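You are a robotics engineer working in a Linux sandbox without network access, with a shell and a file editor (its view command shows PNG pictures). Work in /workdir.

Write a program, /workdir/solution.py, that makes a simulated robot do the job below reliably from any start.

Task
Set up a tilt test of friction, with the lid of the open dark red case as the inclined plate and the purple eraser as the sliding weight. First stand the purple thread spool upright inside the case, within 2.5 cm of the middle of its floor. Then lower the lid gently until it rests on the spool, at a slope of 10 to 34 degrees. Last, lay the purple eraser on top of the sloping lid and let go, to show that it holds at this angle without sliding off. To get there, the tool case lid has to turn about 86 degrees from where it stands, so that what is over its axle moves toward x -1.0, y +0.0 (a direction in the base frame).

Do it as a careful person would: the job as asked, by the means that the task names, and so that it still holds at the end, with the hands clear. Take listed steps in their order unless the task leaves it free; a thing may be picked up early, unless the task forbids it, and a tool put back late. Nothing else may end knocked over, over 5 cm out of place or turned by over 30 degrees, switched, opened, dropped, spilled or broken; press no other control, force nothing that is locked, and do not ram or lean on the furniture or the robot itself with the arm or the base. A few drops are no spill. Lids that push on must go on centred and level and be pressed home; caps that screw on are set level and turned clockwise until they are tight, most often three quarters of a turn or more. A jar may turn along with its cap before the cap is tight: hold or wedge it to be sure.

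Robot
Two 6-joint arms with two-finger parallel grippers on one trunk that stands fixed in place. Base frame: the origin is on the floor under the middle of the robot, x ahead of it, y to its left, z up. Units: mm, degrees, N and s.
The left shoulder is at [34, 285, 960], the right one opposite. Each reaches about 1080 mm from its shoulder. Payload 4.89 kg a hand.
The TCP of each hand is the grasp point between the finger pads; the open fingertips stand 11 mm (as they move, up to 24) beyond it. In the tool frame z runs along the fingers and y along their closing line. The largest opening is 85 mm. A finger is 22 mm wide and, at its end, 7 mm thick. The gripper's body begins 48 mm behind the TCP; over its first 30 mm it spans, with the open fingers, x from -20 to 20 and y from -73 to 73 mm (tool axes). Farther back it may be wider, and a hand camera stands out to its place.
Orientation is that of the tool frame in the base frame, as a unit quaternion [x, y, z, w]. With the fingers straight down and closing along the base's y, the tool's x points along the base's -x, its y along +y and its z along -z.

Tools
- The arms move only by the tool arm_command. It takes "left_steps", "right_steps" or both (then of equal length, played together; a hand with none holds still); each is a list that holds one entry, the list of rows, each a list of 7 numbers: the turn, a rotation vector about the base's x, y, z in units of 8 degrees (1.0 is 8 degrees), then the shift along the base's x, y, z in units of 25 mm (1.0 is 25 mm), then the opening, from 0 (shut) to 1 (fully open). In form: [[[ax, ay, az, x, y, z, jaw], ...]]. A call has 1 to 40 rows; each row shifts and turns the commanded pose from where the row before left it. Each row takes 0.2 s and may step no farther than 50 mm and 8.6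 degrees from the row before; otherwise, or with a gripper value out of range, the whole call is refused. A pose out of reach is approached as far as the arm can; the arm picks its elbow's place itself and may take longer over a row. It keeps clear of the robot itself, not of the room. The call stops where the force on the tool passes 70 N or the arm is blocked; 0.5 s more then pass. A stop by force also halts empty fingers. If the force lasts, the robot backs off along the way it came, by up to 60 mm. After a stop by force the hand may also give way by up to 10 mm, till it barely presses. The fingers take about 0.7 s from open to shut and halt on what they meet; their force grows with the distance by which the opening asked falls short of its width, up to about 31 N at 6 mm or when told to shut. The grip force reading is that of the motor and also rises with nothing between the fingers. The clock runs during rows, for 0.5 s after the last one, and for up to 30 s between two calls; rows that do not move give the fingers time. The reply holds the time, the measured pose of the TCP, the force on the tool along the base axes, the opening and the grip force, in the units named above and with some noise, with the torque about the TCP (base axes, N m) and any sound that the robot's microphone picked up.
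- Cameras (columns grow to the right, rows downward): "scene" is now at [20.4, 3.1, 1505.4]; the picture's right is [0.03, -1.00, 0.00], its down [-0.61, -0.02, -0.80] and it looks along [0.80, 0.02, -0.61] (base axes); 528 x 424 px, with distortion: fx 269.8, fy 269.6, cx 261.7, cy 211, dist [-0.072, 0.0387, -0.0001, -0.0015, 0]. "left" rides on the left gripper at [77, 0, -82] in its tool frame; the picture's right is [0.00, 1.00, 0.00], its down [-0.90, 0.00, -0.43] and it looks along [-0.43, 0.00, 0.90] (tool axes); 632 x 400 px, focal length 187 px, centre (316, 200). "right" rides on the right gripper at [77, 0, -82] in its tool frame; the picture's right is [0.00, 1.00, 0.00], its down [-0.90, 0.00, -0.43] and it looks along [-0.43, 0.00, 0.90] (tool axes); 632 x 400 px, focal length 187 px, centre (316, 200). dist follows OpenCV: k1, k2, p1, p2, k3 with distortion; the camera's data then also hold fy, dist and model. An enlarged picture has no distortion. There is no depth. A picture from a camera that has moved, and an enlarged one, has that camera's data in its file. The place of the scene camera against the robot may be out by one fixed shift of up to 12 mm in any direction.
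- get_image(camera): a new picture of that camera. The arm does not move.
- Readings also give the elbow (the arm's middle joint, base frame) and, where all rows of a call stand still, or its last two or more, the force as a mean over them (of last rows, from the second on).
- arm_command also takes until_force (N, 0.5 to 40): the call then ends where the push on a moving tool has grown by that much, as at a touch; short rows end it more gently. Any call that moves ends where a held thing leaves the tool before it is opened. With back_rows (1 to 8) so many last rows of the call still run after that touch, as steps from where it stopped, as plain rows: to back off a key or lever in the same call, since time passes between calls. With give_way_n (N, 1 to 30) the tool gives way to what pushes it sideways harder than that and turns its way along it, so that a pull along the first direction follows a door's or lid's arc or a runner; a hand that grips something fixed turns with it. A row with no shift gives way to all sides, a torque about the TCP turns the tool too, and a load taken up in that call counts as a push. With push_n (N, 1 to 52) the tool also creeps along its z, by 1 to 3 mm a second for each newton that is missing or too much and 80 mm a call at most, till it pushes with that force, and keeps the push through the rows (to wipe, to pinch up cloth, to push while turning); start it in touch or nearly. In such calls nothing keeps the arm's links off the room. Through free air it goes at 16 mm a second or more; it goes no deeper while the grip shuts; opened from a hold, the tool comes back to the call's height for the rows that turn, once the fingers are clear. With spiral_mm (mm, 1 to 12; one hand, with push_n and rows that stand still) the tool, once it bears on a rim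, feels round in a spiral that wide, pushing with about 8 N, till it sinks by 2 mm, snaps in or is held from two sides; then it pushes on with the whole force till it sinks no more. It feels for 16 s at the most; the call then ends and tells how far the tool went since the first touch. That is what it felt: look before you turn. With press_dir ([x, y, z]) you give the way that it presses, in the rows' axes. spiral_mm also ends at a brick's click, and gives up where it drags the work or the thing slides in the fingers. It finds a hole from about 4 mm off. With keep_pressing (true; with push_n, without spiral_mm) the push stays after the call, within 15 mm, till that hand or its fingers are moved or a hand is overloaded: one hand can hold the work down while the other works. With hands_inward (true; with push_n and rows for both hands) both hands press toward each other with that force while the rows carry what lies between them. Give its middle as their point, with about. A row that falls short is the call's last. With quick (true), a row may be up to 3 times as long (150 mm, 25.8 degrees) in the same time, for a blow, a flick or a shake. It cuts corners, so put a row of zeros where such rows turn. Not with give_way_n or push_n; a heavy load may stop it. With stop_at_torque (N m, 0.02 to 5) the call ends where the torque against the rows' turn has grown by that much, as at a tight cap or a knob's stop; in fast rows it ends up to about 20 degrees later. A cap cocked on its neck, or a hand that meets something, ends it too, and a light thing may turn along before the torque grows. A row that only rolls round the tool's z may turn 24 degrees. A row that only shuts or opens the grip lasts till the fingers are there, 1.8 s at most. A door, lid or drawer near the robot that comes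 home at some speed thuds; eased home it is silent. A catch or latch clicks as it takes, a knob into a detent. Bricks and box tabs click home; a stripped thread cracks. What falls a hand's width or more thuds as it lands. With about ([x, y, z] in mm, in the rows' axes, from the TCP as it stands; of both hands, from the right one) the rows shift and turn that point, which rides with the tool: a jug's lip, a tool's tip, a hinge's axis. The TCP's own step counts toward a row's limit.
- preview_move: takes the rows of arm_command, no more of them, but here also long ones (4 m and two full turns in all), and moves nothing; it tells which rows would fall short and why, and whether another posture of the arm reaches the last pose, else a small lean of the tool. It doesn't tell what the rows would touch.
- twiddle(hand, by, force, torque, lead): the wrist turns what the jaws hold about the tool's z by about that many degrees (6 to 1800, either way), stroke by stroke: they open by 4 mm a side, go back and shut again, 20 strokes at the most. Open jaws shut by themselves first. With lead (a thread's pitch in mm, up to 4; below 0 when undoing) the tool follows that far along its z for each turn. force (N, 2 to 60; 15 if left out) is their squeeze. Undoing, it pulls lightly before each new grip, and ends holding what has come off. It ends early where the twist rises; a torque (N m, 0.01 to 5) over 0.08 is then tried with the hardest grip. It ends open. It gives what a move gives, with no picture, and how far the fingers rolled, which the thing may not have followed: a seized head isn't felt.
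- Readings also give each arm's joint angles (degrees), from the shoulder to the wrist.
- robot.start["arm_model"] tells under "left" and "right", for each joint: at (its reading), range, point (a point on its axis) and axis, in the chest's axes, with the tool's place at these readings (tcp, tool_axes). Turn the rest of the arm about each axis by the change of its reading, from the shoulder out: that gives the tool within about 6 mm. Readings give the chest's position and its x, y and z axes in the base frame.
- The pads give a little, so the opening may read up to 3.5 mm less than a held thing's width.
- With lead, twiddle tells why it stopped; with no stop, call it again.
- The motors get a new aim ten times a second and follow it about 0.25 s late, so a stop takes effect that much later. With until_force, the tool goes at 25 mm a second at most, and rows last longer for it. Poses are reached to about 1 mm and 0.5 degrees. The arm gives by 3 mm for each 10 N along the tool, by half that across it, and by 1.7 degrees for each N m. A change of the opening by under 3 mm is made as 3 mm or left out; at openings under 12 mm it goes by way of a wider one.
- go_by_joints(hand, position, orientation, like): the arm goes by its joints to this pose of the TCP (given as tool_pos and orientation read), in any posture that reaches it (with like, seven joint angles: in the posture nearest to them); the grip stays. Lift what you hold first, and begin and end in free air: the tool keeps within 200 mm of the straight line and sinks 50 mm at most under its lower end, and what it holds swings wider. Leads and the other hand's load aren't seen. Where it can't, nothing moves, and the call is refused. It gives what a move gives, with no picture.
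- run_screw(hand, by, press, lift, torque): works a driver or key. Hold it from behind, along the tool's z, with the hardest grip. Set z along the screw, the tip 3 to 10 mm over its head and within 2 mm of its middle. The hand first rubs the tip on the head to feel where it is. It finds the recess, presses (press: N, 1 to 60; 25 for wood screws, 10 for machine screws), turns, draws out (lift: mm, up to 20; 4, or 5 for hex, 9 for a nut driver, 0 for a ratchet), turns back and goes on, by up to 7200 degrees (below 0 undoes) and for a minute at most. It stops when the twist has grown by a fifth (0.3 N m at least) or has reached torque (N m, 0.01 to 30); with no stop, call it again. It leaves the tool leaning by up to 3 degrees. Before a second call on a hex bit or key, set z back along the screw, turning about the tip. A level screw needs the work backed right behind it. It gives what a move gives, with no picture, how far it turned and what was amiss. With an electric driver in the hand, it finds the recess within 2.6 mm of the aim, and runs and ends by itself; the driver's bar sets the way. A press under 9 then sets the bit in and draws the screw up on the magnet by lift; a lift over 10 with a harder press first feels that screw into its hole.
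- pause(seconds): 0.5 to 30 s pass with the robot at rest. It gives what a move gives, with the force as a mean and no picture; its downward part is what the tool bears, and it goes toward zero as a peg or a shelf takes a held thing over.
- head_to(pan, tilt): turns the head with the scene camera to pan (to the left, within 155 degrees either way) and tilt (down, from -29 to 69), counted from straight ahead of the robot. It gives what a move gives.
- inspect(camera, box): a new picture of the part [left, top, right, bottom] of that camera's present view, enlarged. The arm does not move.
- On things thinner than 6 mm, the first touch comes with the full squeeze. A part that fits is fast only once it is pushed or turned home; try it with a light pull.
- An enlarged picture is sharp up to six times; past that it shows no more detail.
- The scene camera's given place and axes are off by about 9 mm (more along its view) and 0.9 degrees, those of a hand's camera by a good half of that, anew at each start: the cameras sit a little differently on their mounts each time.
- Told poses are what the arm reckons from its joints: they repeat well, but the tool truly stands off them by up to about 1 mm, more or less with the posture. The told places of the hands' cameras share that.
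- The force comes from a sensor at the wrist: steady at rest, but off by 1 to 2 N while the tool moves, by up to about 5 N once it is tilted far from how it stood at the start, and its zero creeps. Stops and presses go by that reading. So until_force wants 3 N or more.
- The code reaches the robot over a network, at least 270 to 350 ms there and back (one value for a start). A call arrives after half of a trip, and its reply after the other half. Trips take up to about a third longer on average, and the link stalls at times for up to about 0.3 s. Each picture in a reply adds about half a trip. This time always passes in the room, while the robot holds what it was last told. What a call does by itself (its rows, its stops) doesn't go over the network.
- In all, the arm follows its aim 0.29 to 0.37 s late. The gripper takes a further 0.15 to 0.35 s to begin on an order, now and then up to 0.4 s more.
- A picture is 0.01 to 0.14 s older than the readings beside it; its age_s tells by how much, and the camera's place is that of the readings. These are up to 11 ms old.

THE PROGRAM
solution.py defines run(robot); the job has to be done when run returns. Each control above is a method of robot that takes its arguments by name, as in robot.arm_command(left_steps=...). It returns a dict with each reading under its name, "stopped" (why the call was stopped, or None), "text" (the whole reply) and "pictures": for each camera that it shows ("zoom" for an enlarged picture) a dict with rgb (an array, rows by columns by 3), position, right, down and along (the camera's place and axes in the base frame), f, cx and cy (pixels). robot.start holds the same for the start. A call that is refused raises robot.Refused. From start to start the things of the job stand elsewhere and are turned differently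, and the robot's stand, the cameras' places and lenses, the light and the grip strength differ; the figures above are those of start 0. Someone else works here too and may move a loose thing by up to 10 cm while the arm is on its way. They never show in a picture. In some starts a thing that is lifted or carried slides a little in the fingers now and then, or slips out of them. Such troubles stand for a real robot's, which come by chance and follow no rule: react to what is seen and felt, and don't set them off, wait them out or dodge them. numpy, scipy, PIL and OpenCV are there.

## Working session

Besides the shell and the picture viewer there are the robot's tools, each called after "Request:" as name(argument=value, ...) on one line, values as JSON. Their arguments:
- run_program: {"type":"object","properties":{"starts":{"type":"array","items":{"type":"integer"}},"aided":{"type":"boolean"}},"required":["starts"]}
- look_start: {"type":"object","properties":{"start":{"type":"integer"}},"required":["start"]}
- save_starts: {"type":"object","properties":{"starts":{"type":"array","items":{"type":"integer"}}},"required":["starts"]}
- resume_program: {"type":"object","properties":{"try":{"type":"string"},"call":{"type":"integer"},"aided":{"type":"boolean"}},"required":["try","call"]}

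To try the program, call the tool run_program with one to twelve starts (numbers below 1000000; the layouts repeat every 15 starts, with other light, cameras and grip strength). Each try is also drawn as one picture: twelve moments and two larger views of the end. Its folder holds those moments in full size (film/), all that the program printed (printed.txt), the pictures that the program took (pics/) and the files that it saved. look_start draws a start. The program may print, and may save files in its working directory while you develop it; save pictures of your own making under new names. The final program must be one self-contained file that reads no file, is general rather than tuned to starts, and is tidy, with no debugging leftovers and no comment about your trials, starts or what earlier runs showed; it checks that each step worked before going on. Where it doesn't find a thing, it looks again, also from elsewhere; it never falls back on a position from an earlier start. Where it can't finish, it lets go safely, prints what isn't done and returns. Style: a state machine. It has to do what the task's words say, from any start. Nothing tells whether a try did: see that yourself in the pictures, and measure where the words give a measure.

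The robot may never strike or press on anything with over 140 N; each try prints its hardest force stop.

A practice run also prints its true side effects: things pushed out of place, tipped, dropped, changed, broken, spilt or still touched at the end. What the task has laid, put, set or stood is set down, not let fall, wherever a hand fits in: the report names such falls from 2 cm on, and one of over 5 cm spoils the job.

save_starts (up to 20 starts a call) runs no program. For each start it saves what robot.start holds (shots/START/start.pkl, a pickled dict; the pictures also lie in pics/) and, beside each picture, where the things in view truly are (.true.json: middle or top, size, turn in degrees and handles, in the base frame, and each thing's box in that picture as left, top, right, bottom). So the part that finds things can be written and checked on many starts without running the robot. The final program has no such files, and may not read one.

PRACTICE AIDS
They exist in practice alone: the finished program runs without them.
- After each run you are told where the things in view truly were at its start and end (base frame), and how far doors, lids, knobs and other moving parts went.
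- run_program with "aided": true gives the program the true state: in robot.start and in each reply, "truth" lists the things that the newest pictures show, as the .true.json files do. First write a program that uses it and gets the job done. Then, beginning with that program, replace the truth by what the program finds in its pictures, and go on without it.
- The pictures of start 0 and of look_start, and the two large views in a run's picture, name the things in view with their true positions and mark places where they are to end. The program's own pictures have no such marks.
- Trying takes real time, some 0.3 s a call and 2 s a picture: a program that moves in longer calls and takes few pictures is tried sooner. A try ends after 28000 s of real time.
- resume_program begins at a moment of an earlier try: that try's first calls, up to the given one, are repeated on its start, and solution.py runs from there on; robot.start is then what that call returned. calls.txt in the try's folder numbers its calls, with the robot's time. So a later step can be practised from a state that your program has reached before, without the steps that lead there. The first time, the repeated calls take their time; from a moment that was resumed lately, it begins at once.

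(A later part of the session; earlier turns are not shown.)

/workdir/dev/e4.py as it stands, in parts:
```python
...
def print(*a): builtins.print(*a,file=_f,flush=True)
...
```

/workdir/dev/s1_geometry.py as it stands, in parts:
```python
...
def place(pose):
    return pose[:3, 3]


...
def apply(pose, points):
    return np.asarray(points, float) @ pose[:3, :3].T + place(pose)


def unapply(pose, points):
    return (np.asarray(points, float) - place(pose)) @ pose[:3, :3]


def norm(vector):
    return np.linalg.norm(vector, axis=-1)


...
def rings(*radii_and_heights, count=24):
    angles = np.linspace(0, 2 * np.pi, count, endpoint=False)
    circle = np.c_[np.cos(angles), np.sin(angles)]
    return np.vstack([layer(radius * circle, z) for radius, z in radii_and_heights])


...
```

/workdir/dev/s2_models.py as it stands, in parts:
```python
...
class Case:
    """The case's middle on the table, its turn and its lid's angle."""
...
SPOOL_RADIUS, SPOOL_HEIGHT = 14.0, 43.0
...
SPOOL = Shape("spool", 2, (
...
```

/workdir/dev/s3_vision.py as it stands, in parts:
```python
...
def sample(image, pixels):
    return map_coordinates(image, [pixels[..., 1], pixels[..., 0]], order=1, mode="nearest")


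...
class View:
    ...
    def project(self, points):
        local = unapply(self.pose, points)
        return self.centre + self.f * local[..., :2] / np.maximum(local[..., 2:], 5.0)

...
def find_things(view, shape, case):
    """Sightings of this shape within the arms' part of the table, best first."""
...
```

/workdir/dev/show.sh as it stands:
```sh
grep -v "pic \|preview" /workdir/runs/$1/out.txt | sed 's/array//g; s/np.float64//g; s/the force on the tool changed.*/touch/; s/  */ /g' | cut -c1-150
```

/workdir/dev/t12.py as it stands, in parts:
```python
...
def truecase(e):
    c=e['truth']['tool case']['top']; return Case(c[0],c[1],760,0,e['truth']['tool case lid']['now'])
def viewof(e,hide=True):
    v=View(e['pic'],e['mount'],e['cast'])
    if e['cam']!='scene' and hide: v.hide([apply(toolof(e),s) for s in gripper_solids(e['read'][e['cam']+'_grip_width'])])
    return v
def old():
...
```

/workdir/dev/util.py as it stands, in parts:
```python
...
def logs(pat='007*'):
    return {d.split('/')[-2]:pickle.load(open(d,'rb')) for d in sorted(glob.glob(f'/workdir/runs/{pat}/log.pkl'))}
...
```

View /tmp/a.png

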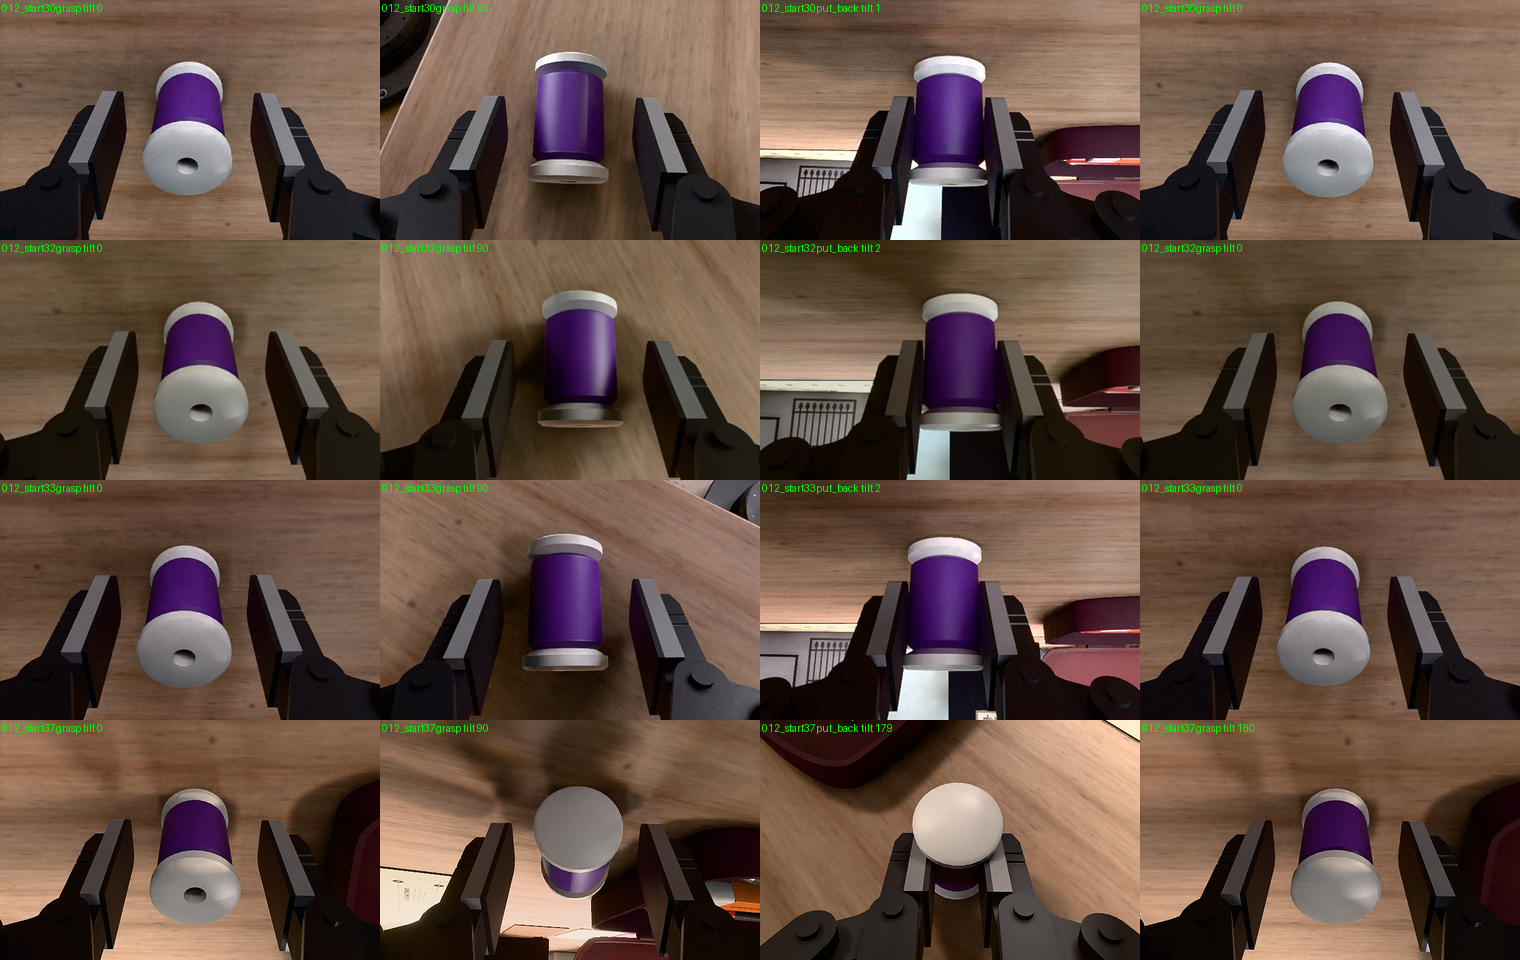

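```bash
cd /workdir/dev; cat > t13.py <<'E'
from t12 import *
def hole_contrast(view, pose):
    end = np.sign(unapply(pose, place(view.pose))[2]) * SPOOL_HEIGHT / 2
    inner, outer = (rings(*[(radius, end) for radius in radii]) for radii in ((1, 2, 3, 4), (7, 8)))
    light = [sample(view.light, view.project(apply(pose, points))) for points in (inner, outer)]
    return float(np.percentile(light[1],20) - np.percentile(light[0], 10))
LL=old(); LL.update(logs('009*')); LL.update(logs('01[012]*')); R={}
for n,L in LL.items():
    c=0
    for e in L:
        if e['cam']=='scene' or e.get('steps',0)>0 or e['tag'] not in('spool_far','spool_near','spool_at','spool_set','approach','aim','grasp','check_spool'): continue
        c+=1
        if c>14: break
        v=viewof(e); F=find_things(v,SPOOL,Case(*e['case']) if 'case' in e else truecase(e))
        if not F: continue
        eye=unapply(F[0].pose,place(v.pose)); fl=(abs(eye[2])-21.5)/norm(eye); t=e['truth']['thread spool']['tilt']
        if fl>.25: R.setdefault((round(t/90),) + ((n,) if 45<t<135 else ()),[]).append((round(hole_contrast(v,F[0].pose),2),round(float(fl),1)))
for k,a in R.items(): a=sorted(a); print(k,len(a),a[:12] if len(k)==1 else a[::2])
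E
python t13.py; bash show.sh 012_start33 | sed -n '/side 0/,$p' | sed -n '/^GRASP/,$p' | head -32
```

```text
(0,) 129 [(-0.48, 0.6), (-0.01, 0.7), (0.4, 0.6), (0.98, 0.6), (0.98, 0.7), (1.07, 0.7), (1.12, 0.6), (1.17, 0.6), (1.17, 0.7), (1.18, 0.7), (1.26, 0.6), (1.26, 0.6)]
(1, '011_start30') 7 [(-0.07, 0.7), (-0.07, 0.7), (1.96, 0.7), (2.15, 0.7)]
(1, '011_start32') 3 [(-0.19, 0.7), (2.47, 0.7)]
(1, '011_start33') 9 [(-0.09, 0.3), (-0.08, 0.8), (-0.07, 0.3), (-0.07, 0.8), (-0.06, 0.8)]
(1, '011_start37') 5 [(-0.08, 0.4), (-0.05, 0.7), (-0.04, 0.7)]
(1, '012_start30') 1 [(0.89, 0.3)]
(1, '012_start32') 1 [(0.57, 0.3)]
(1, '012_start33') 2 [(0.39, 0.3)]
(1, '012_start37') 1 [(-0.04, 0.7)]
(2,) 4 [(-0.11, 0.8), (-0.03, 0.8), (-0.02, 0.6), (-0.02, 0.8)]
GRASP
 left 12 t 237.3 [660.2, 21.2, 784.4] F [0.6, -0.2, 0.2] w 81.3 
 find_things ([(([671.3, 19.9, 767.1]), 'table', 0, 90, 0.9)], ([673.0, 20.0, 766.0], 90.0, 0, None))
 left 2 t 240.4 [660.1, 21.2, 784.5] F [0.2, -0.3, 0.3] w 62.1 
CARRY
 left 15 t 244.8 [773.5, -51.0, 859.7] F [0.0, 0.9, -0.6] w 62.1 
 fit_held (([-5.8, -1.2, 18.5]), (3.4), ([779.9, -52.1, 841.4]), ([783.0, -51.0, 839.0], 90.0, 11, None))
 fit_case (([778.1, -48.8, 761.1, 0.1, 10.7]), ([778.0, -51.0, 763.0], -90.0, None, None), 11.9)
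SET_DOWN
 left 4 t 248.0 [776.2, -47.5, 845.7] F [0.2, 0.0, -0.4] w 62.1 
 left 15 t 250.6 [776.4, -47.9, 839.1] F [0.5, -0.2, 1.1] w 62.1 stopped in row 8 (left hand): touch
 fit_held (([-1.6, -1.2, 13.8]), (3.6), ([779.4, -49.2, 825.5]), ([787.0, -48.0, 819.0], 90.0, 7, None))
 !! no proper touch was felt
CARRY
 left 3 t 253.2 [778.9, -47.9, 856.5] F [0.0, -0.5, -1.4] w 62.1 
 fit_held (([-1.6, -1. , 13.1]), (2.9), ([782.6, -48.8, 843.8]), ([791.0, -48.0, 837.0], 90.0, 4, None))
 fit_case (([778. , -47.9, 761.1, 0.1, 10.4]), ([778.0, -51.0, 763.0], -90.0, None, None), 11.8)
SET_DOWN
 left 4 t 256.4 [778.4, -47.1, 840.3] F [0.7, 0.5, -0.3] w 62.1 
 left 15 t 258.1 [778.7, -47.4, 838.0] F [1.0, -0.1, 1.3] w 62.1 stopped in row 4 (left hand): touch
 fit_held (([-0.8, -1.3, 13.1]), (1.4), ([782.3, -48.7, 825.4]), ([792.0, -48.0, 819.0], 90.0, 3, None))
 left 2 t 260.4 [778.7, -47.4, 838.1] F [0.3, -0.1, -0.1] w 81.6 
 left 4 t 262.2 [765.4, -46.7, 896.4] F [0.3, 0.2, -0.3] w 81.6 
CHECK_ERASER
 find_things ([(([791.1, -46.6, 816.4]), 'lid', 0, 90, 0.95)], ([791.0, -48.0, 817.0], 90.0, 12, None))
 !! the eraser didn't stay where it was laid
CHECK_LID
 left 7 t 268.1 [688.1, -47.8, 951.1] F [0.4, -0.3, -0.2] w 85.1 
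 fit_case (([777. , -48.3, 761.1, 0. , 10.9]), ([778.0, -51.0, 763.0], -90.0, None, None), 11.8)
FIND
 left 18 t 273.3 [624.7, 340.9, 1118.0] F [0.7, 0.4, -0.1] w 85.1 
 find_things ([(([825.2, -60.5, 815.4]), 'lid', 1, 132, 0.6)], ([791.0, -48.0, 817.0], 90.0, 12, None))
```

```bash
cd /workdir/dev; ls; cat build.sh; cat s1_geometry.py s2_models.py
```

```text
build.sh
e1.py
e2.py
e3.py
e4.py
lib.py
meddleA.py
mont.py
mt.pkl
p1_base.py
p2_calib.py
s1_geometry.py
s2_models.py
s3_vision.py
s4_robot.py
s5_job.py
scen.py
show.sh
t1.py
t10.py
t11.py
t12.py
t13.py
t2.py
t3.py
t4.py
t5.py
t6.py
t7.py
t8.py
t9.py
tracing.py
util.py
cd /workdir/dev; python - "$@" <<'F'
import sys
parts=[open(f).read().strip('\n') for f in ['s1_geometry.py','s2_models.py','s3_vision.py','s4_robot.py','s5_job.py']+sys.argv[1:]]
open('/workdir/solution.py','w').write('\n\n\n'.join(parts)+'\n')
F
python -c "import sys; sys.path.insert(0,'/workdir'); import solution"; rm -rf /workdir/__pycache__; wc -l /workdir/solution.py
"""Tilt test of friction: prop the case's lid on the spool and lay the eraser on it.

Units are mm, degrees and N. A frame is a 4 x 4 matrix; unless said otherwise it
is given in the robot's base frame. The job itself is the state machine `Job`.
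"""
import itertools
from collections import Counter
from dataclasses import dataclass, replace
from enum import Enum, auto

import cv2
import numpy as np
from scipy.ndimage import map_coordinates, maximum_filter1d
from scipy.optimize import least_squares, minimize
from scipy.spatial.transform import Rotation

# ------------------------------------------------------------------ geometry

X, Y, Z = np.eye(3)


def turn(axis, degrees=1.0):
    return Rotation.from_rotvec(np.asarray(axis, float) * degrees, degrees=True).as_matrix()


def turn_between(start, end):
    """The rotation vector that takes the axes of one frame to those of another."""
    return Rotation.from_matrix(end[:3, :3] @ start[:3, :3].T).as_rotvec(degrees=True)


def frame(origin=(0, 0, 0), axes=np.eye(3)):
    result = np.eye(4)
    result[:3, :3], result[:3, 3] = axes, origin
    return result


def place(pose):
    return pose[:3, 3]


def shifted(pose, shift):
    return frame(place(pose) + shift, pose[:3, :3])


def backed(pose, distance):
    """A tool pose drawn back along the fingers."""
    return pose @ frame(-distance * Z)


def apply(pose, points):
    return np.asarray(points, float) @ pose[:3, :3].T + place(pose)


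def unapply(pose, points):
    return (np.asarray(points, float) - place(pose)) @ pose[:3, :3]


def norm(vector):
    return np.linalg.norm(vector, axis=-1)


def unit(vector):
    return vector / np.maximum(norm(vector), 1e-9)[..., None]


def ramp(value, low, high):
    return np.clip((value - low) / (high - low), 0, 1)


def block(xs, ys, zs):
    return np.array(list(itertools.product(xs, ys, zs)), float)


def layer(outline, z):
    return np.c_[outline, np.full(len(outline), float(z))]


def rings(*radii_and_heights, count=24):
    angles = np.linspace(0, 2 * np.pi, count, endpoint=False)
    circle = np.c_[np.cos(angles), np.sin(angles)]
    return np.vstack([layer(radius * circle, z) for radius, z in radii_and_heights])


DOWN = turn(Y, 180)


def attitude(pose):
    """A tool's lean from straight down (rotation vector) and its yaw."""
    fingers = pose[:3, 2]
    lean = unit(np.cross(-Z, fingers)) * np.degrees(np.arccos(np.clip(-fingers[2], -1, 1)))
    flat = turn(-lean) @ pose[:3, :3] @ DOWN
    return lean, np.degrees(np.arctan2(flat[1, 0], flat[0, 0]))


def blend(start, end, step, swing):
    """Tool poses after start up to end, at most step mm and swing degrees apart.
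    The yaw never wraps, so the wrist doesn't wind up."""
    first, last = (np.hstack([place(pose), *attitude(pose)]) for pose in (start, end))
    change = last - first
    count = 1 + int(max(norm(change[:3]) / step, (norm(change[3:6]) + abs(change[6])) / swing))
    return [frame(v[:3], turn(v[3:6]) @ turn(Z, v[6]) @ DOWN) for v in np.linspace(first, last, count + 1)[1:]]


def near(one, other, distance, degrees):
    return norm(place(one) - place(other)) < distance and norm(turn_between(one, other)) < degrees


# ------------------------------------------------------------------ the task and its things

SPOT_TOLERANCE = 25.0  # of the spool from the middle of the floor
SLOPES = (10.0, 34.0)  # of the lid at the end

HALF_OUTLINE = np.array([
    [-87.4, 20], [-86.5, 60], [-84.6, 100], [-81.4, 145], [-77.0, 160], [-72.3, 172.2], [-66.3, 179.5],
    [-58.0, 180.7], [0.0, 176.1], [30.0, 172.7], [70.0, 164.5], [78.5, 156.6], [82.1, 148], [83.2, 125]])
OUTLINE = np.vstack([HALF_OUTLINE, HALF_OUTLINE[::-1] * [1, -1]])
OUTLINE_NORMALS = unit(np.roll(OUTLINE, -1, axis=0) - OUTLINE)[:, ::-1] * [-1, 1]
FLOOR_Z, RIM_Z, HINGE_X = 3.0, 22.0, 88.0
LID_SKIRT, LID_LINING, LID_PANEL, LID_TOP = 8.0, 10.2, 13.2, 15.0  # heights over the lid's rim


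def outside_outline(points):
    """How far points lie outside the outline of the case or lid (below 0 inside)."""
    return np.max(points[..., :2] @ OUTLINE_NORMALS.T - np.sum(OUTLINE * OUTLINE_NORMALS, axis=1), axis=-1)


@dataclass(frozen=True)
class Case:
    """The case's middle on the table, its turn and its lid's angle."""
    x: float
    y: float
    z: float
    yaw: float
    angle: float

    @property
    def base(self):
        """On the table under the middle of the floor, x toward the hinge."""
        return frame([self.x, self.y, self.z], turn(Z, self.yaw))

    @property
    def lid(self):
        """In the middle of the lid's rim, z out of its top."""
        return self.base @ frame([HINGE_X, 0, RIM_Z], turn(Y, self.angle)) @ frame([-HINGE_X, 0, 0])

    def solids(self):
        tray = np.vstack([layer(OUTLINE, RIM_Z), layer(OUTLINE, 1)])
        lid = np.vstack([layer(OUTLINE, 0), layer(OUTLINE, LID_SKIRT), layer(OUTLINE * [0.92, 0.96], LID_TOP)])
        return apply(self.base, tray), apply(self.lid, lid)

    def clearance(self, points, filled=False):
        """The least distance of these points from the lid and the walls (or the whole tray, if filled)."""
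        tray, lid = unapply(self.base, points), unapply(self.lid, points)
        sideways = outside_outline(tray)
        walls = np.c_[sideways if filled else np.abs(sideways + 2) - 2, tray[:, 2] - RIM_Z]
        plate = np.c_[outside_outline(lid) - 3, np.abs(lid[:, 2] - LID_TOP / 2) - LID_TOP / 2]
        return float(norm(np.maximum(np.vstack([walls, plate]), 0)).min())


@dataclass(frozen=True, eq=False)
class Stance:
    """A way for a thing to rest on a surface."""
    axes: np.ndarray   # the thing's axes in those of the surface
    height: float      # of its middle
    period: float      # the turn after which it looks the same; 0 if it is round
    grips: tuple       # (direction of closing, width there, offsets from the middle, cost)
    leans: tuple       # of the hand about the closing line, toward its camera; best first
    tip_gap: float     # from the fingertips down to the surface
    give: float = 4.5  # by how much less than the width the grip may read


@dataclass(frozen=True, eq=False)
class Shape:
    """A purple and white thing: a stack of convex parts along one of its axes."""
    name: str
    axis: int
    parts: tuple
    stances: tuple

    @property
    def corners(self):
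        return np.vstack([corners for corners, _ in self.parts])


PURPLE, WHITE = 1, 2
SPOOL_RADIUS, SPOOL_HEIGHT = 14.0, 43.0
UPRIGHT = Stance(np.eye(3), SPOOL_HEIGHT / 2, 0, tuple((way, 28, (0,), 0) for way in range(0, 180, 15)),
                 (0, 15, -15), 12.0)
LYING = Stance(turn(Y, 90), SPOOL_RADIUS, 180, ((90, 27, (0,), 0),), (-50, 32), 2.0, give=14)
FLAT = Stance(np.eye(3), 6.0, 360, ((90, 22, (0, -9, 9, -18, 18), 0), (0, 61, (0, -8, 8), 40)),
              (13, 0, -13, 28, -28), 1.5)
ON_EDGE = Stance(turn(X, 90), 11.0, 360, ((90, 12, (0, -9, 9, -18, 18), 0), (0, 61, (0, -6, 6), 40)), FLAT.leans, 4.0)
SPOOL = Shape("spool", 2, (
    (rings((13.6, -21.3), (13.6, -18), (12.3, -15.3)), WHITE),
    (rings((12.4, -15.3), (12.4, 15.3)), PURPLE),
    (rings((12.3, 15.3), (13.6, 18), (13.6, 21.3)), WHITE)), (UPRIGHT, LYING))
ERASER = Shape("eraser", 0, (
    (block((-30.5, -29.5), (-10.3, 10.3), (-5.4, 5.4)), WHITE),
    (block((-29.5, 9), (-10.8, 10.8), (-5.8, 5.8)), PURPLE),
    (block((9, 30.5), (-10.3, 10.3), (-5.4, 5.4)), WHITE)), (FLAT, ON_EDGE))


@dataclass(frozen=True, eq=False)
class Sighting:
    """A thing at rest; `foot` lies on its surface, under its middle."""
    shape: Shape
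    stance: Stance
    surface: str
    foot: np.ndarray
    quality: float

    @property
    def pose(self):
        return self.foot @ frame(self.stance.height * Z, self.stance.axes)


def slope_on_spool(offset):
    """The lid's angle on a spool that stands so far from the floor's middle toward the hinge."""
    run, rise = HINGE_X - offset - SPOOL_RADIUS, FLOOR_Z + SPOOL_HEIGHT - RIM_Z
    return np.degrees(np.arctan2(rise, run) - np.arcsin(LID_LINING / np.hypot(run, rise)))


# ------------------------------------------------------------------ the gripper's shape

WIDEST, FINGER_WIDTH = 85.0, 22.0


def tip_reach(opening):
    """How far the fingertips stand beyond the TCP."""
    return float(np.interp(opening, [0, 22, 42, 55, 70, 85], [24.5, 24.3, 22.4, 20.2, 16.4, 11.3]))


def gripper_solids(opening):
    """Convex pieces that enclose the fingers and the palm (tool frame)."""
    y, z = opening / 2, tip_reach(opening)
    finger = [
        block((-11, 11), (y, y + 7.5), (z, z - 38)),
        block((-9, 9), (y + 6, y + 16), (z - 12, z - 44)),
        np.vstack([block((-19, 19), (y + 1, y + 20), (z - 37, z - 48)), block((-20, 20), (4, 22), (-72, -84))]),
        np.vstack([block((-14, 14), (y + 14, y + 33), (z - 42, z - 56)), block((-14, 14), (52, 73), (-84, -96))])]
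    return finger + [piece * [1, -1, 1] for piece in finger] + [block((-32, 32), (-40, 40), (-56, -96))]


def hand_points(opening):
    """Points spread through the gripper, its camera and the wrist (tool frame)."""
    pieces = gripper_solids(opening) + [block((40, 98), (-24, 24), (-74, -115))]
    spread = [(piece[i] + piece[j]) / 2 for piece in pieces for i in range(8) for j in range(i + 1)]
    return np.vstack([spread, rings(*[(48, -back) for back in range(100, 260, 20)], count=12)])
```

```bash
cd /workdir/dev; cat s3_vision.py
```

```text
# ------------------------------------------------------------------ pictures

TABLE_TINT = np.array([0.19, -0.19])  # log red/green and log blue/green of the wood in white light
BLOOM = 0.7                           # pixels by which blur shrinks a dark thing on a light ground


def fill(image, pixels, value):
    hull = cv2.convexHull(np.round(np.clip(pixels, -2e4, 2e4) * 16).astype(np.int32))
    cv2.fillConvexPoly(image, hull, value, shift=4)


def sample(image, pixels):
    return map_coordinates(image, [pixels[..., 1], pixels[..., 0]], order=1, mode="nearest")


def find_edges(image, pixels, normals, reach):
    """The steepest fall of the image along each normal: its place and its strength."""
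    steps = np.arange(-reach - 1, reach + 1.01, 0.25)
    profile = sample(image, pixels[:, None] + steps[:, None] * normals[:, None])
    fall, steps = profile[:, :-8] - profile[:, 8:], steps[4:-4]
    best = np.argmax(fall * (1 - 0.4 * (steps / reach) ** 2), axis=1)
    return pixels + steps[best, None] * normals, fall[np.arange(len(best)), best]


def climb(gain, start, steps, rounds=250):
    """The values near start with the highest gain."""
    simplex = np.vstack([start, start + np.diag(steps)])
    options = {"initial_simplex": simplex, "xatol": 0.1, "fatol": np.inf, "maxfev": rounds}
    return minimize(lambda values: -gain(values), start, method="Nelder-Mead", options=options).x


class View:
    """A picture without distortion, with the frame of its camera."""

    def __init__(self, picture, mount=np.eye(4), cast=(0.0, 0.0)):
        self.rgb = np.asarray(picture["rgb"], np.float32)
        axes = np.array([picture[key] for key in ("right", "down", "along")], float).T
        self.pose = frame(picture["position"], axes) @ mount
        self.f = float(picture["f"])
        self.centre = np.array([picture["cx"], picture["cy"]], float) - 0.5
        self.hidden = np.zeros(self.rgb.shape[:2], np.uint8)
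        self.smooth = cv2.GaussianBlur(self.rgb, (0, 0), 0.8)
        red, self.light, blue = np.log(self.smooth + 6).transpose(2, 0, 1)
        self.tints = np.array([red, blue]) - self.light
        self.red, self.blue = self.tints - np.float32(cast)[:, None, None]

    def project(self, points):
        local = unapply(self.pose, points)
        return self.centre + self.f * local[..., :2] / np.maximum(local[..., 2:], 5.0)

    def scale_at(self, point):
        """Pixels to the mm."""
        return self.f / max(unapply(self.pose, point)[2], 5.0)

    def on_plane(self, pixel, plane, height=0.0):
        """Where a pixel's ray passes at some height over a plane, in that plane's frame."""
        eye = unapply(plane, place(self.pose))
        ray = plane[:3, :3].T @ self.pose[:3, :3] @ np.r_[(pixel - self.centre) / self.f, 1]
        return eye + ray * (height - eye[2]) / min(ray[2], -1e-3)

    def hide(self, solids):
        for corners in solids:
            fill(self.hidden, self.project(corners), 1)

    def shows(self, pixels):
        near_hidden = cv2.dilate(self.hidden, np.ones((9, 9), np.uint8))
        return map_coordinates(near_hidden, [pixels[..., 1], pixels[..., 0]], order=0, cval=1) == 0

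    def colour_cast(self, wood):
        """The picture's colour cast, given points that mostly lie on the bare table."""
        return np.array([np.median(sample(tint, self.project(wood))) for tint in self.tints]) - TABLE_TINT

    def dark_red(self):
        return np.minimum.reduce([ramp(self.red + self.blue, 0.25, 0.55), ramp(self.red - self.blue, -0.05, 0.15),
                                  ramp(self.red, 0.25, 0.45)])

    def purple(self):
        return np.minimum.reduce([ramp(self.blue - 0.75 * self.red, -0.02, 0.1), ramp(self.red, 0.02, 0.12),
                                  ramp(self.smooth[..., 2] - self.smooth[..., 1], 8, 22), ramp(self.blue, 0.1, 0.26)])

    def white(self):
        return np.minimum.reduce([ramp(np.abs(self.red - self.blue), 0.3, 0.18), ramp(self.light, 3.3, 3.8),
                                  ramp(np.abs(self.red + self.blue), 0.4, 0.2)])


def fit_mount(view, tool, opening):
    """The correction to a hand camera's told frame, from how it sees its own open pads."""
    y, z = opening / 2, tip_reach(opening)
    lines = [([x, y, z], X, Z) for x in np.linspace(-6, 6, 10)]
    lines += [([-10.7, y, z - back], Z, -X) for back in np.linspace(5, 30, 16)]
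    lines += [([9.6, y + out, z - 1.4], Y, X + Z) for out in np.linspace(2, 5.5, 6)]
    lines += [(np.multiply(point, [1, -1, 1]), along, out) for point, along, out in lines]
    points, along, out = (np.array(column, float) for column in zip(*lines))
    points, along, out = apply(tool, points), apply(tool, points + along), apply(tool, points + out)
    pixels = view.project(points)
    normals = unit(view.project(along) - pixels)[:, ::-1] * [1, -1]
    normals *= np.sign(np.sum(normals * (view.project(out) - pixels), axis=1))[:, None]

    dark = -np.sqrt(view.smooth[..., 0])
    soft = cv2.GaussianBlur(dark, (0, 0), 2.5)
    across = np.arange(-15, 15.1, 1.5)
    shifts = block(across, across, np.arange(-32, 32.1, 2))
    tried = view.project(points - (shifts @ view.pose[:3, :3].T)[:, None])
    contrast = np.minimum(sample(soft, tried - 5 * normals) - sample(soft, tried + 5 * normals), 5)
    best = np.r_[shifts[np.argmax(contrast.sum(axis=1))], 0, 0, 0]

    def seen(values):
        return view.project(apply(view.pose, unapply(view.pose @ frame(values[:3], turn(values[3:])), points)))

    def misses(values):
        return np.r_[np.sum((seen(values) - edges) * normals, axis=1), 8 * values[3:]]

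    for reach in (8, 4, 3):
        edges, strength = find_edges(dark, seen(best), normals, reach)
        best = least_squares(misses, best, loss="soft_l1", f_scale=0.7).x
    agree = (np.abs(misses(best)[:-3]) < 1.2) & (strength > 0.3)
    return frame(best[:3], turn(best[3:])) if agree.mean() > 0.8 else None


def case_silhouette(view, case):
    """Points on the visible outline of the case, as weights of its corners, and their normals."""
    solids = [view.project(solid).astype(np.float32) for solid in case.solids()]
    pixels, weights, normals = np.vstack(solids), [], []
    for first, own, other in ((0, *solids), (len(solids[0]), *solids[::-1])):
        hull, cover = first + cv2.convexHull(own, returnPoints=False).ravel(), cv2.convexHull(other)
        for a, b in zip(hull, np.roll(hull, -1)):
            run = pixels[b] - pixels[a]
            count = min(int(norm(run) / 5 + 0.5), 40)
            for share in (np.arange(count) + 0.5) / max(count, 1):
                if cv2.pointPolygonTest(cover, (pixels[a] + share * run).tolist(), True) < -1:
                    weights.append(np.bincount([a, b], [1 - share, share], len(pixels)))
                    normals.append(unit(run)[::-1] * [1, -1])
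    weights, normals = np.reshape(weights, (-1, len(pixels))), np.reshape(normals, (-1, 2))
    shown = view.shows(weights @ pixels)
    return weights[shown], normals[shown]


def fit_case(view, guess, **doubts):
    """The case as this view shows it, or None. Doubts name the free values and how unsure each is."""
    names, spreads = list(doubts), np.array(list(doubts.values()), float)
    start = np.array([getattr(guess, name) for name in names])
    red = view.dark_red()
    reward = (2 * red - 1) * (view.hidden == 0)
    relief = np.clip(view.red + view.blue, 0, 0.8) - view.light

    def case(values):
        return replace(guess, **dict(zip(names, values)))

    def cover(values):
        mask = np.zeros_like(view.hidden)
        for solid in case(values).solids():
            fill(mask, view.project(solid), 1)
        return mask

    def gain(values):
        return np.sum(reward * cover(values)) - 10 * np.sum(((values - start) / spreads) ** 2)

    def outline(values):
        return weights @ view.project(np.vstack(case(values).solids()))

    def misses(values):
        return np.r_[np.sum((outline(values) - edges) * normals, axis=1) * sharp, 3 * (values - start) / spreads]

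    best = climb(gain, start, spreads, rounds=200)
    for reach in (8, 4, 3):
        weights, normals = case_silhouette(view, case(best))
        if len(weights) < 30:
            return None
        edges, strength = find_edges(relief, outline(best), normals, reach)
        edges, sharp = edges + BLOOM * normals, strength > 0.2
        best = least_squares(misses, best, loss="cauchy", f_scale=reach / 4).x
    agree = np.mean(sharp & (np.abs(misses(best)[:len(sharp)]) < 2.5))
    redness = np.mean(red[(cover(best) > 0) & (view.hidden == 0)])
    return case(best) if agree > 0.6 and redness > 0.45 else None


def guess_cases(view):
    """Rough guesses of the open case: large dark red patches, their distance told by their width."""
    patches = cv2.morphologyEx((view.dark_red() > 0.5).astype(np.uint8), cv2.MORPH_OPEN, np.ones((3, 3)))
    _, _, stats, centres = cv2.connectedComponentsWithStats(cv2.dilate(patches, np.ones((5, 1))))
    for index in 1 + np.argsort(-stats[1:, cv2.CC_STAT_AREA])[:6]:
        depth = view.f * 1.05 * np.ptp(OUTLINE[:, 1]) / stats[index, cv2.CC_STAT_WIDTH]
        x, y, z = apply(view.pose, depth * np.r_[(centres[index] - view.centre) / view.f, 1])
        if depth < 1800:
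            yield Case(x - 60, y, z - 60, 0.0, 105.0)


class Patch:
    """The part of a view round one point, for matching a thing's colours against it."""
    SCALE, SIZE = 2.0, 240

    def __init__(self, view, point):
        self.view = view
        self.zoom = self.SCALE / view.scale_at(point)
        self.offset = self.SIZE / 2 - self.zoom * view.project(point)
        self.shown = self.cut((view.hidden == 0).astype(np.float32))
        lettering = cv2.getStructuringElement(cv2.MORPH_ELLIPSE, (13, 13))
        self.purple = cv2.morphologyEx(self.cut(view.purple()) * self.shown, cv2.MORPH_CLOSE, lettering)
        self.white = np.minimum(self.cut(view.white()), 1 - self.purple)
        self.rewards = {PURPLE: (2 * self.purple - 1) * self.shown, WHITE: (self.white - 0.8) * self.shown}

    def cut(self, image):
        return cv2.warpAffine(image, np.c_[self.zoom * np.eye(2), self.offset], (self.SIZE, self.SIZE))

    def draw(self, shape, pose):
        eye = unapply(pose, place(self.view.pose))[shape.axis]
        labels = np.zeros((self.SIZE, self.SIZE), np.uint8)

        def distance(part):
            span = part[0][:, shape.axis]
            return max(span.min() - eye, eye - span.max())

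        for corners, colour in sorted(shape.parts, key=distance, reverse=True):
            fill(labels, self.zoom * self.view.project(apply(pose, corners)) + self.offset, colour)
        return labels

    def gain(self, shape, pose):
        labels = self.draw(shape, pose)
        return float(sum(reward[labels == colour].sum() for colour, reward in self.rewards.items()))

    def quality(self, shape, pose):
        """From 0 to 1: how well the thing in this pose explains the colours."""
        labels = self.draw(shape, pose)
        purple, white = (labels == PURPLE) * self.shown, (labels == WHITE) * self.shown
        near = cv2.dilate(labels, np.ones((41, 41))) > 0
        overlap = np.sum(purple * self.purple) / (np.maximum(purple, self.purple * self.shown)[near].sum() + 20)
        return float(overlap * (0.7 + 0.3 * np.sum(white * self.white) / (white.sum() + 1)))


def fit_resting(view, shape, pixel, surface, plane):
    """The best way for the thing to rest on this plane with its purple at this pixel."""
    patch, fits = Patch(view, apply(plane, view.on_plane(pixel, plane, 12))), []
    for stance in shape.stances:
        def sighting(values, stance=stance):
            foot = plane @ frame([*values[:2], 0], turn(Z, values[2] if stance.period else 0))
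            return Sighting(shape, stance, surface, foot, 0.0)

        def gain(values):
            return patch.gain(shape, sighting(values).pose)

        middle = view.on_plane(pixel, plane, stance.height)
        to_purple = stance.axes @ shape.parts[1][0].mean(axis=0)
        starts = [np.r_[(middle - turn(Z, yaw) @ to_purple)[:2], yaw] for yaw in range(0, stance.period or 1, 15)]
        rough = [climb(gain, start, [3, 3, 8], rounds=30) for start in sorted(starts, key=gain)[-4:]]
        best = climb(gain, max(rough, key=gain), [2, 2, 4], rounds=120)
        fits.append((gain(best), sighting(best)))
    found = max(fits, key=lambda fit: fit[0])[1]
    return replace(found, quality=patch.quality(shape, found.pose))


def surface_at(view, pixel, case):
    """The name and frame of the surface that a small thing at this pixel rests on."""
    if case.angle < 45 and outside_outline(view.on_plane(pixel, case.lid, LID_PANEL + 8)) < 0:
        return "lid", case.lid @ frame(LID_PANEL * Z)
    if outside_outline(view.on_plane(pixel, case.base, RIM_Z)) < 0:
        return "floor", case.base @ frame(FLOOR_Z * Z)
    return "table", case.base


def find_things(view, shape, case):
    """Sightings of this shape within the arms' part of the table, best first."""
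    mask = ((view.purple() > 0.5) & (view.hidden == 0)).astype(np.uint8)
    _, _, stats, centres = cv2.connectedComponentsWithStats(cv2.morphologyEx(mask, cv2.MORPH_CLOSE, np.ones((3, 3))))
    found = []
    for index in 1 + np.argsort(-stats[1:, cv2.CC_STAT_AREA])[:8]:
        surface, plane = surface_at(view, centres[index], case)
        point = apply(plane, view.on_plane(centres[index], plane, 12))
        area = stats[index, cv2.CC_STAT_AREA] / view.scale_at(point) ** 2
        if not (60 < area < 3500 and 300 < point[0] < case.x + 180 and abs(point[1]) < 750):
            continue
        fits = {kind: fit_resting(view, kind, centres[index], surface, plane) for kind in (SPOOL, ERASER)}
        if fits[shape].quality > max(0.45, max(fit.quality for fit in fits.values()) - 0.03):
            found.append(fits[shape])
    return sorted(found, key=lambda sighting: -sighting.quality)


def fit_held(view, shape, tool, held):
    """The held thing's frame in the tool's, allowing for a slide between the pads; None if unseen."""
    patch = Patch(view, place(tool @ held))

    def slid(values):
        return frame(place(held) + values[:3], turn(Y, values[3]) @ held[:3, :3])

    def gain(values):
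        return patch.gain(shape, tool @ slid(values)) - np.abs(values) @ [20, 4, 3, 6]

    best = np.zeros(4)
    for steps in ([4, 1, 6, 8], [-2, -1, 2, -5]):
        best = climb(gain, best, steps)
    return slid(best) if patch.quality(shape, tool @ slid(best)) > 0.5 else None


def choose_spool_spot(view, case):
    """The place on the floor (case frame) with the most margin from the case's contents,
    from the edge of the allowed circle, and from too flat a lid."""
    reach = np.arange(-60, 61.0)
    grid = block(reach, reach, [FLOOR_Z + 3]).reshape(len(reach), len(reach), 3)
    pixels = view.project(apply(case.base, grid))
    light = sample(view.light, pixels)
    taken = (sample(view.dark_red(), pixels) < 0.3) | (light > np.median(light) + 1.1)
    taken = cv2.morphologyEx((taken & view.shows(pixels)).astype(np.uint8), cv2.MORPH_OPEN, np.ones((3, 3)))
    room = cv2.distanceTransform(1 - taken, cv2.DIST_L2, 5) - SPOOL_RADIUS
    margin = np.minimum.reduce([room, SPOT_TOLERANCE - norm(grid[..., :2]),
                                4.2 * (slope_on_spool(grid[..., 0]) - SLOPES[0])])
    return grid.reshape(-1, 3)[np.argmax(margin), :2]
```

```bash
cd /workdir/dev; cat s4_robot.py
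```

```text
# ------------------------------------------------------------------ the robot

class Camera:
    """One of the robot's cameras, with the corrections found for it."""

    def __init__(self, robot, name):
        self.robot, self.name = robot, name
        self.whole = View(robot.start["pictures"][name])
        self.mount, self.cast = np.eye(4), np.zeros(2)

    def look(self, point=None, radius=None):
        """A new view: the whole picture, or what lies within a radius of a point, enlarged."""
        size = np.array(self.whole.rgb.shape[1::-1], float)
        middle = half = size / 2
        if point is not None:
            half = half * np.clip(radius * self.whole.scale_at(point) / half[1], 0.2, 1)
            middle = np.clip(self.whole.project(point), half, size - half)
        box = [int(round(edge)) for edge in np.r_[middle - half, middle + half]]
        return View(self.robot.inspect(camera=self.name, box=box)["pictures"]["zoom"], self.mount, self.cast)


class Arm:
    """One arm with its gripper and camera."""

    def __init__(self, robot, side):
        self.robot, self.side, self.sign = robot, side, 1 if side == "left" else -1
        self.reading = robot.start
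        self.opening = min(self.width, WIDEST)
        self.camera = Camera(robot, side)
        self.first_pose = self.pose
        self.park_pose = frame([place(self.pose)[0], 340 * self.sign, place(self.pose)[2]], DOWN)

    @property
    def pose(self):
        axes = Rotation.from_quat(self.reading[self.side + "_orientation"]).as_matrix()
        return frame(self.reading[self.side + "_tool_pos"], axes)

    @property
    def width(self):
        return float(self.reading[self.side + "_grip_width"])

    def rows(self, path, openings, step, swing):
        rows, last = [], self.pose
        for goal, opening in zip(path, openings):
            for pose in blend(last, goal, step, swing):
                rows.append(np.r_[turn_between(last, pose) / 8, (place(pose) - place(last)) / 25, opening / WIDEST])
                last = pose
        return np.array(rows).tolist()

    def play(self, rows, **options):
        """Run the rows; True if they were stopped."""
        for first in range(0, len(rows), 40):
            self.reading = self.robot.arm_command(**{self.side + "_steps": [rows[first:first + 40]]}, **options)
            if self.reading["stopped"]:
                return True
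        return False

    def move(self, path, step=45, openings=None, **options):
        """Go through the poses of a path; True if the move was stopped."""
        openings = openings or [self.opening] * len(path)
        self.opening = openings[-1]
        return self.play(self.rows(path, openings, step, 8), **options)

    def grip(self, opening):
        self.opening = opening
        self.play([[0, 0, 0, 0, 0, 0, opening / WIDEST]] * 2)

    def reaches(self, path):
        rows = self.rows(path, [self.opening] * len(path), 2000, 60)
        return "fall short" not in self.robot.preview_move(**{self.side + "_steps": [rows]})["text"]

    def look(self, point=None, radius=None, hide_fingers=True):
        view = self.camera.look(None if point is None else apply(self.first_pose, unapply(self.pose, point)), radius)
        if hide_fingers:
            view.hide([apply(self.pose, solid) for solid in gripper_solids(self.width)])
        return view

    def calibrate(self, table_z):
        """Find the camera's true mount and colour cast; the open hand is over the bare table."""
        view = self.look(apply(self.pose, [0, 0, 2]), 42, hide_fingers=False)
        mount = fit_mount(view, self.pose, self.width)
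        if mount is not None:
            wood = block(range(0, 90, 10), range(-80, 81, 10), [0]) + [*place(self.pose)[:2], table_z]
            self.camera.mount, self.camera.cast = mount, view.colour_cast(wood)
        return mount is not None


# ------------------------------------------------------------------ planning

HOVER = 60.0     # how far back along the fingers the hand waits and looks
MAX_YAW = 136.0


def route(case, start, goal, points, height, margin):
    """Tool poses from over start to over goal that keep these points (tool frame)
    a height over the table and a margin off the case."""
    line, levels = [start] + blend(start, goal, 30, 7.5), []
    for pose in line:
        spread = apply(pose, points)
        lift = max(0.0, case.z + height - spread[:, 2].min())
        while case.clearance(spread + lift * Z, filled=True) < margin:
            lift += 3
        levels.append(place(pose)[2] + lift)
    levels = maximum_filter1d(levels, 3)
    levels = np.minimum(np.maximum.accumulate(levels), np.maximum.accumulate(levels[::-1])[::-1])
    return [shifted(pose, (level - place(pose)[2]) * Z) for pose, level in zip(line, levels)]


@dataclass(frozen=True, eq=False)
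class Grasp:
    tool: np.ndarray
    width: float    # of the thing between the pads
    opening: float  # to come down with
    cost: float


def grasps(thing, case):
    """The ways to take a thing without meeting the case."""
    stance = thing.stance
    for (way, width, offsets, cost), spare in itertools.product(stance.grips, (20, 9)):
        swept = np.vstack([hand_points(width + spare) - back * Z for back in (0, 20, 40)])
        for flip, lean, offset in itertools.product((-90, 90), stance.leans, offsets):
            slant = np.radians(lean)
            height = stance.tip_gap + tip_reach(width) * np.cos(slant) + FINGER_WIDTH / 2 * abs(np.sin(slant))
            tcp = [offset - (height - stance.height) * np.tan(slant), 0, height]
            tool = thing.foot @ frame(axes=turn(Z, way + flip)) @ frame(tcp, turn(Y, -lean) @ DOWN)
            yaw = abs(attitude(tool)[1])
            room = np.inf if thing.surface == "lid" else case.clearance(apply(tool, swept))
            if yaw < MAX_YAW and room > 0:
                awkward = yaw / 3 + 10 * stance.leans.index(lean) + abs(offset) - spare + 8 * max(0, 8 - room)
                yield Grasp(tool, width, width + spare, cost + awkward)


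def placings(foot, stance, held, side):
    """Tool poses that rest the held thing on a foot, each with its cost; the wrist likes to
    lean toward the robot and to its own side."""
    for yaw, flip in itertools.product(range(0, 360, 15), (0, 180)):
        tool = foot @ frame(stance.height * Z, turn(Z, yaw) @ turn(X, flip) @ stance.axes) @ np.linalg.inv(held)
        lean, tool_yaw = attitude(tool)
        if norm(lean) < 70 and abs(tool_yaw) < MAX_YAW:
            yield abs(tool_yaw) - 200 * tool[0, 2] + 40 * side * tool[1, 2], tool


def lid_cage(case, angle):
    """The tool's pose and opening that keep the lid's free edge loosely between the fingers.
    The hand tilts as the lid sinks and draws slowly outward, so as never to push on the hinge."""
    tilt = np.interp(angle, [18, 68], [64, 22])
    overlap = np.interp(angle, [18, 68, 112], [21, 16, 26])
    opening = max(np.interp(angle, [18, 68], [28, 24]), np.interp(angle - case.angle, [-26, 4], [24, 46]))
    edge = apply(replace(case, angle=angle).lid, [-81.5, -92, 9])
    axes = turn(Z, case.yaw) @ turn(Y, -tilt) @ turn(Z, 90) @ DOWN
    return frame(edge, axes) @ frame([0, opening / 2, overlap - tip_reach(opening)]), float(opening)
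```

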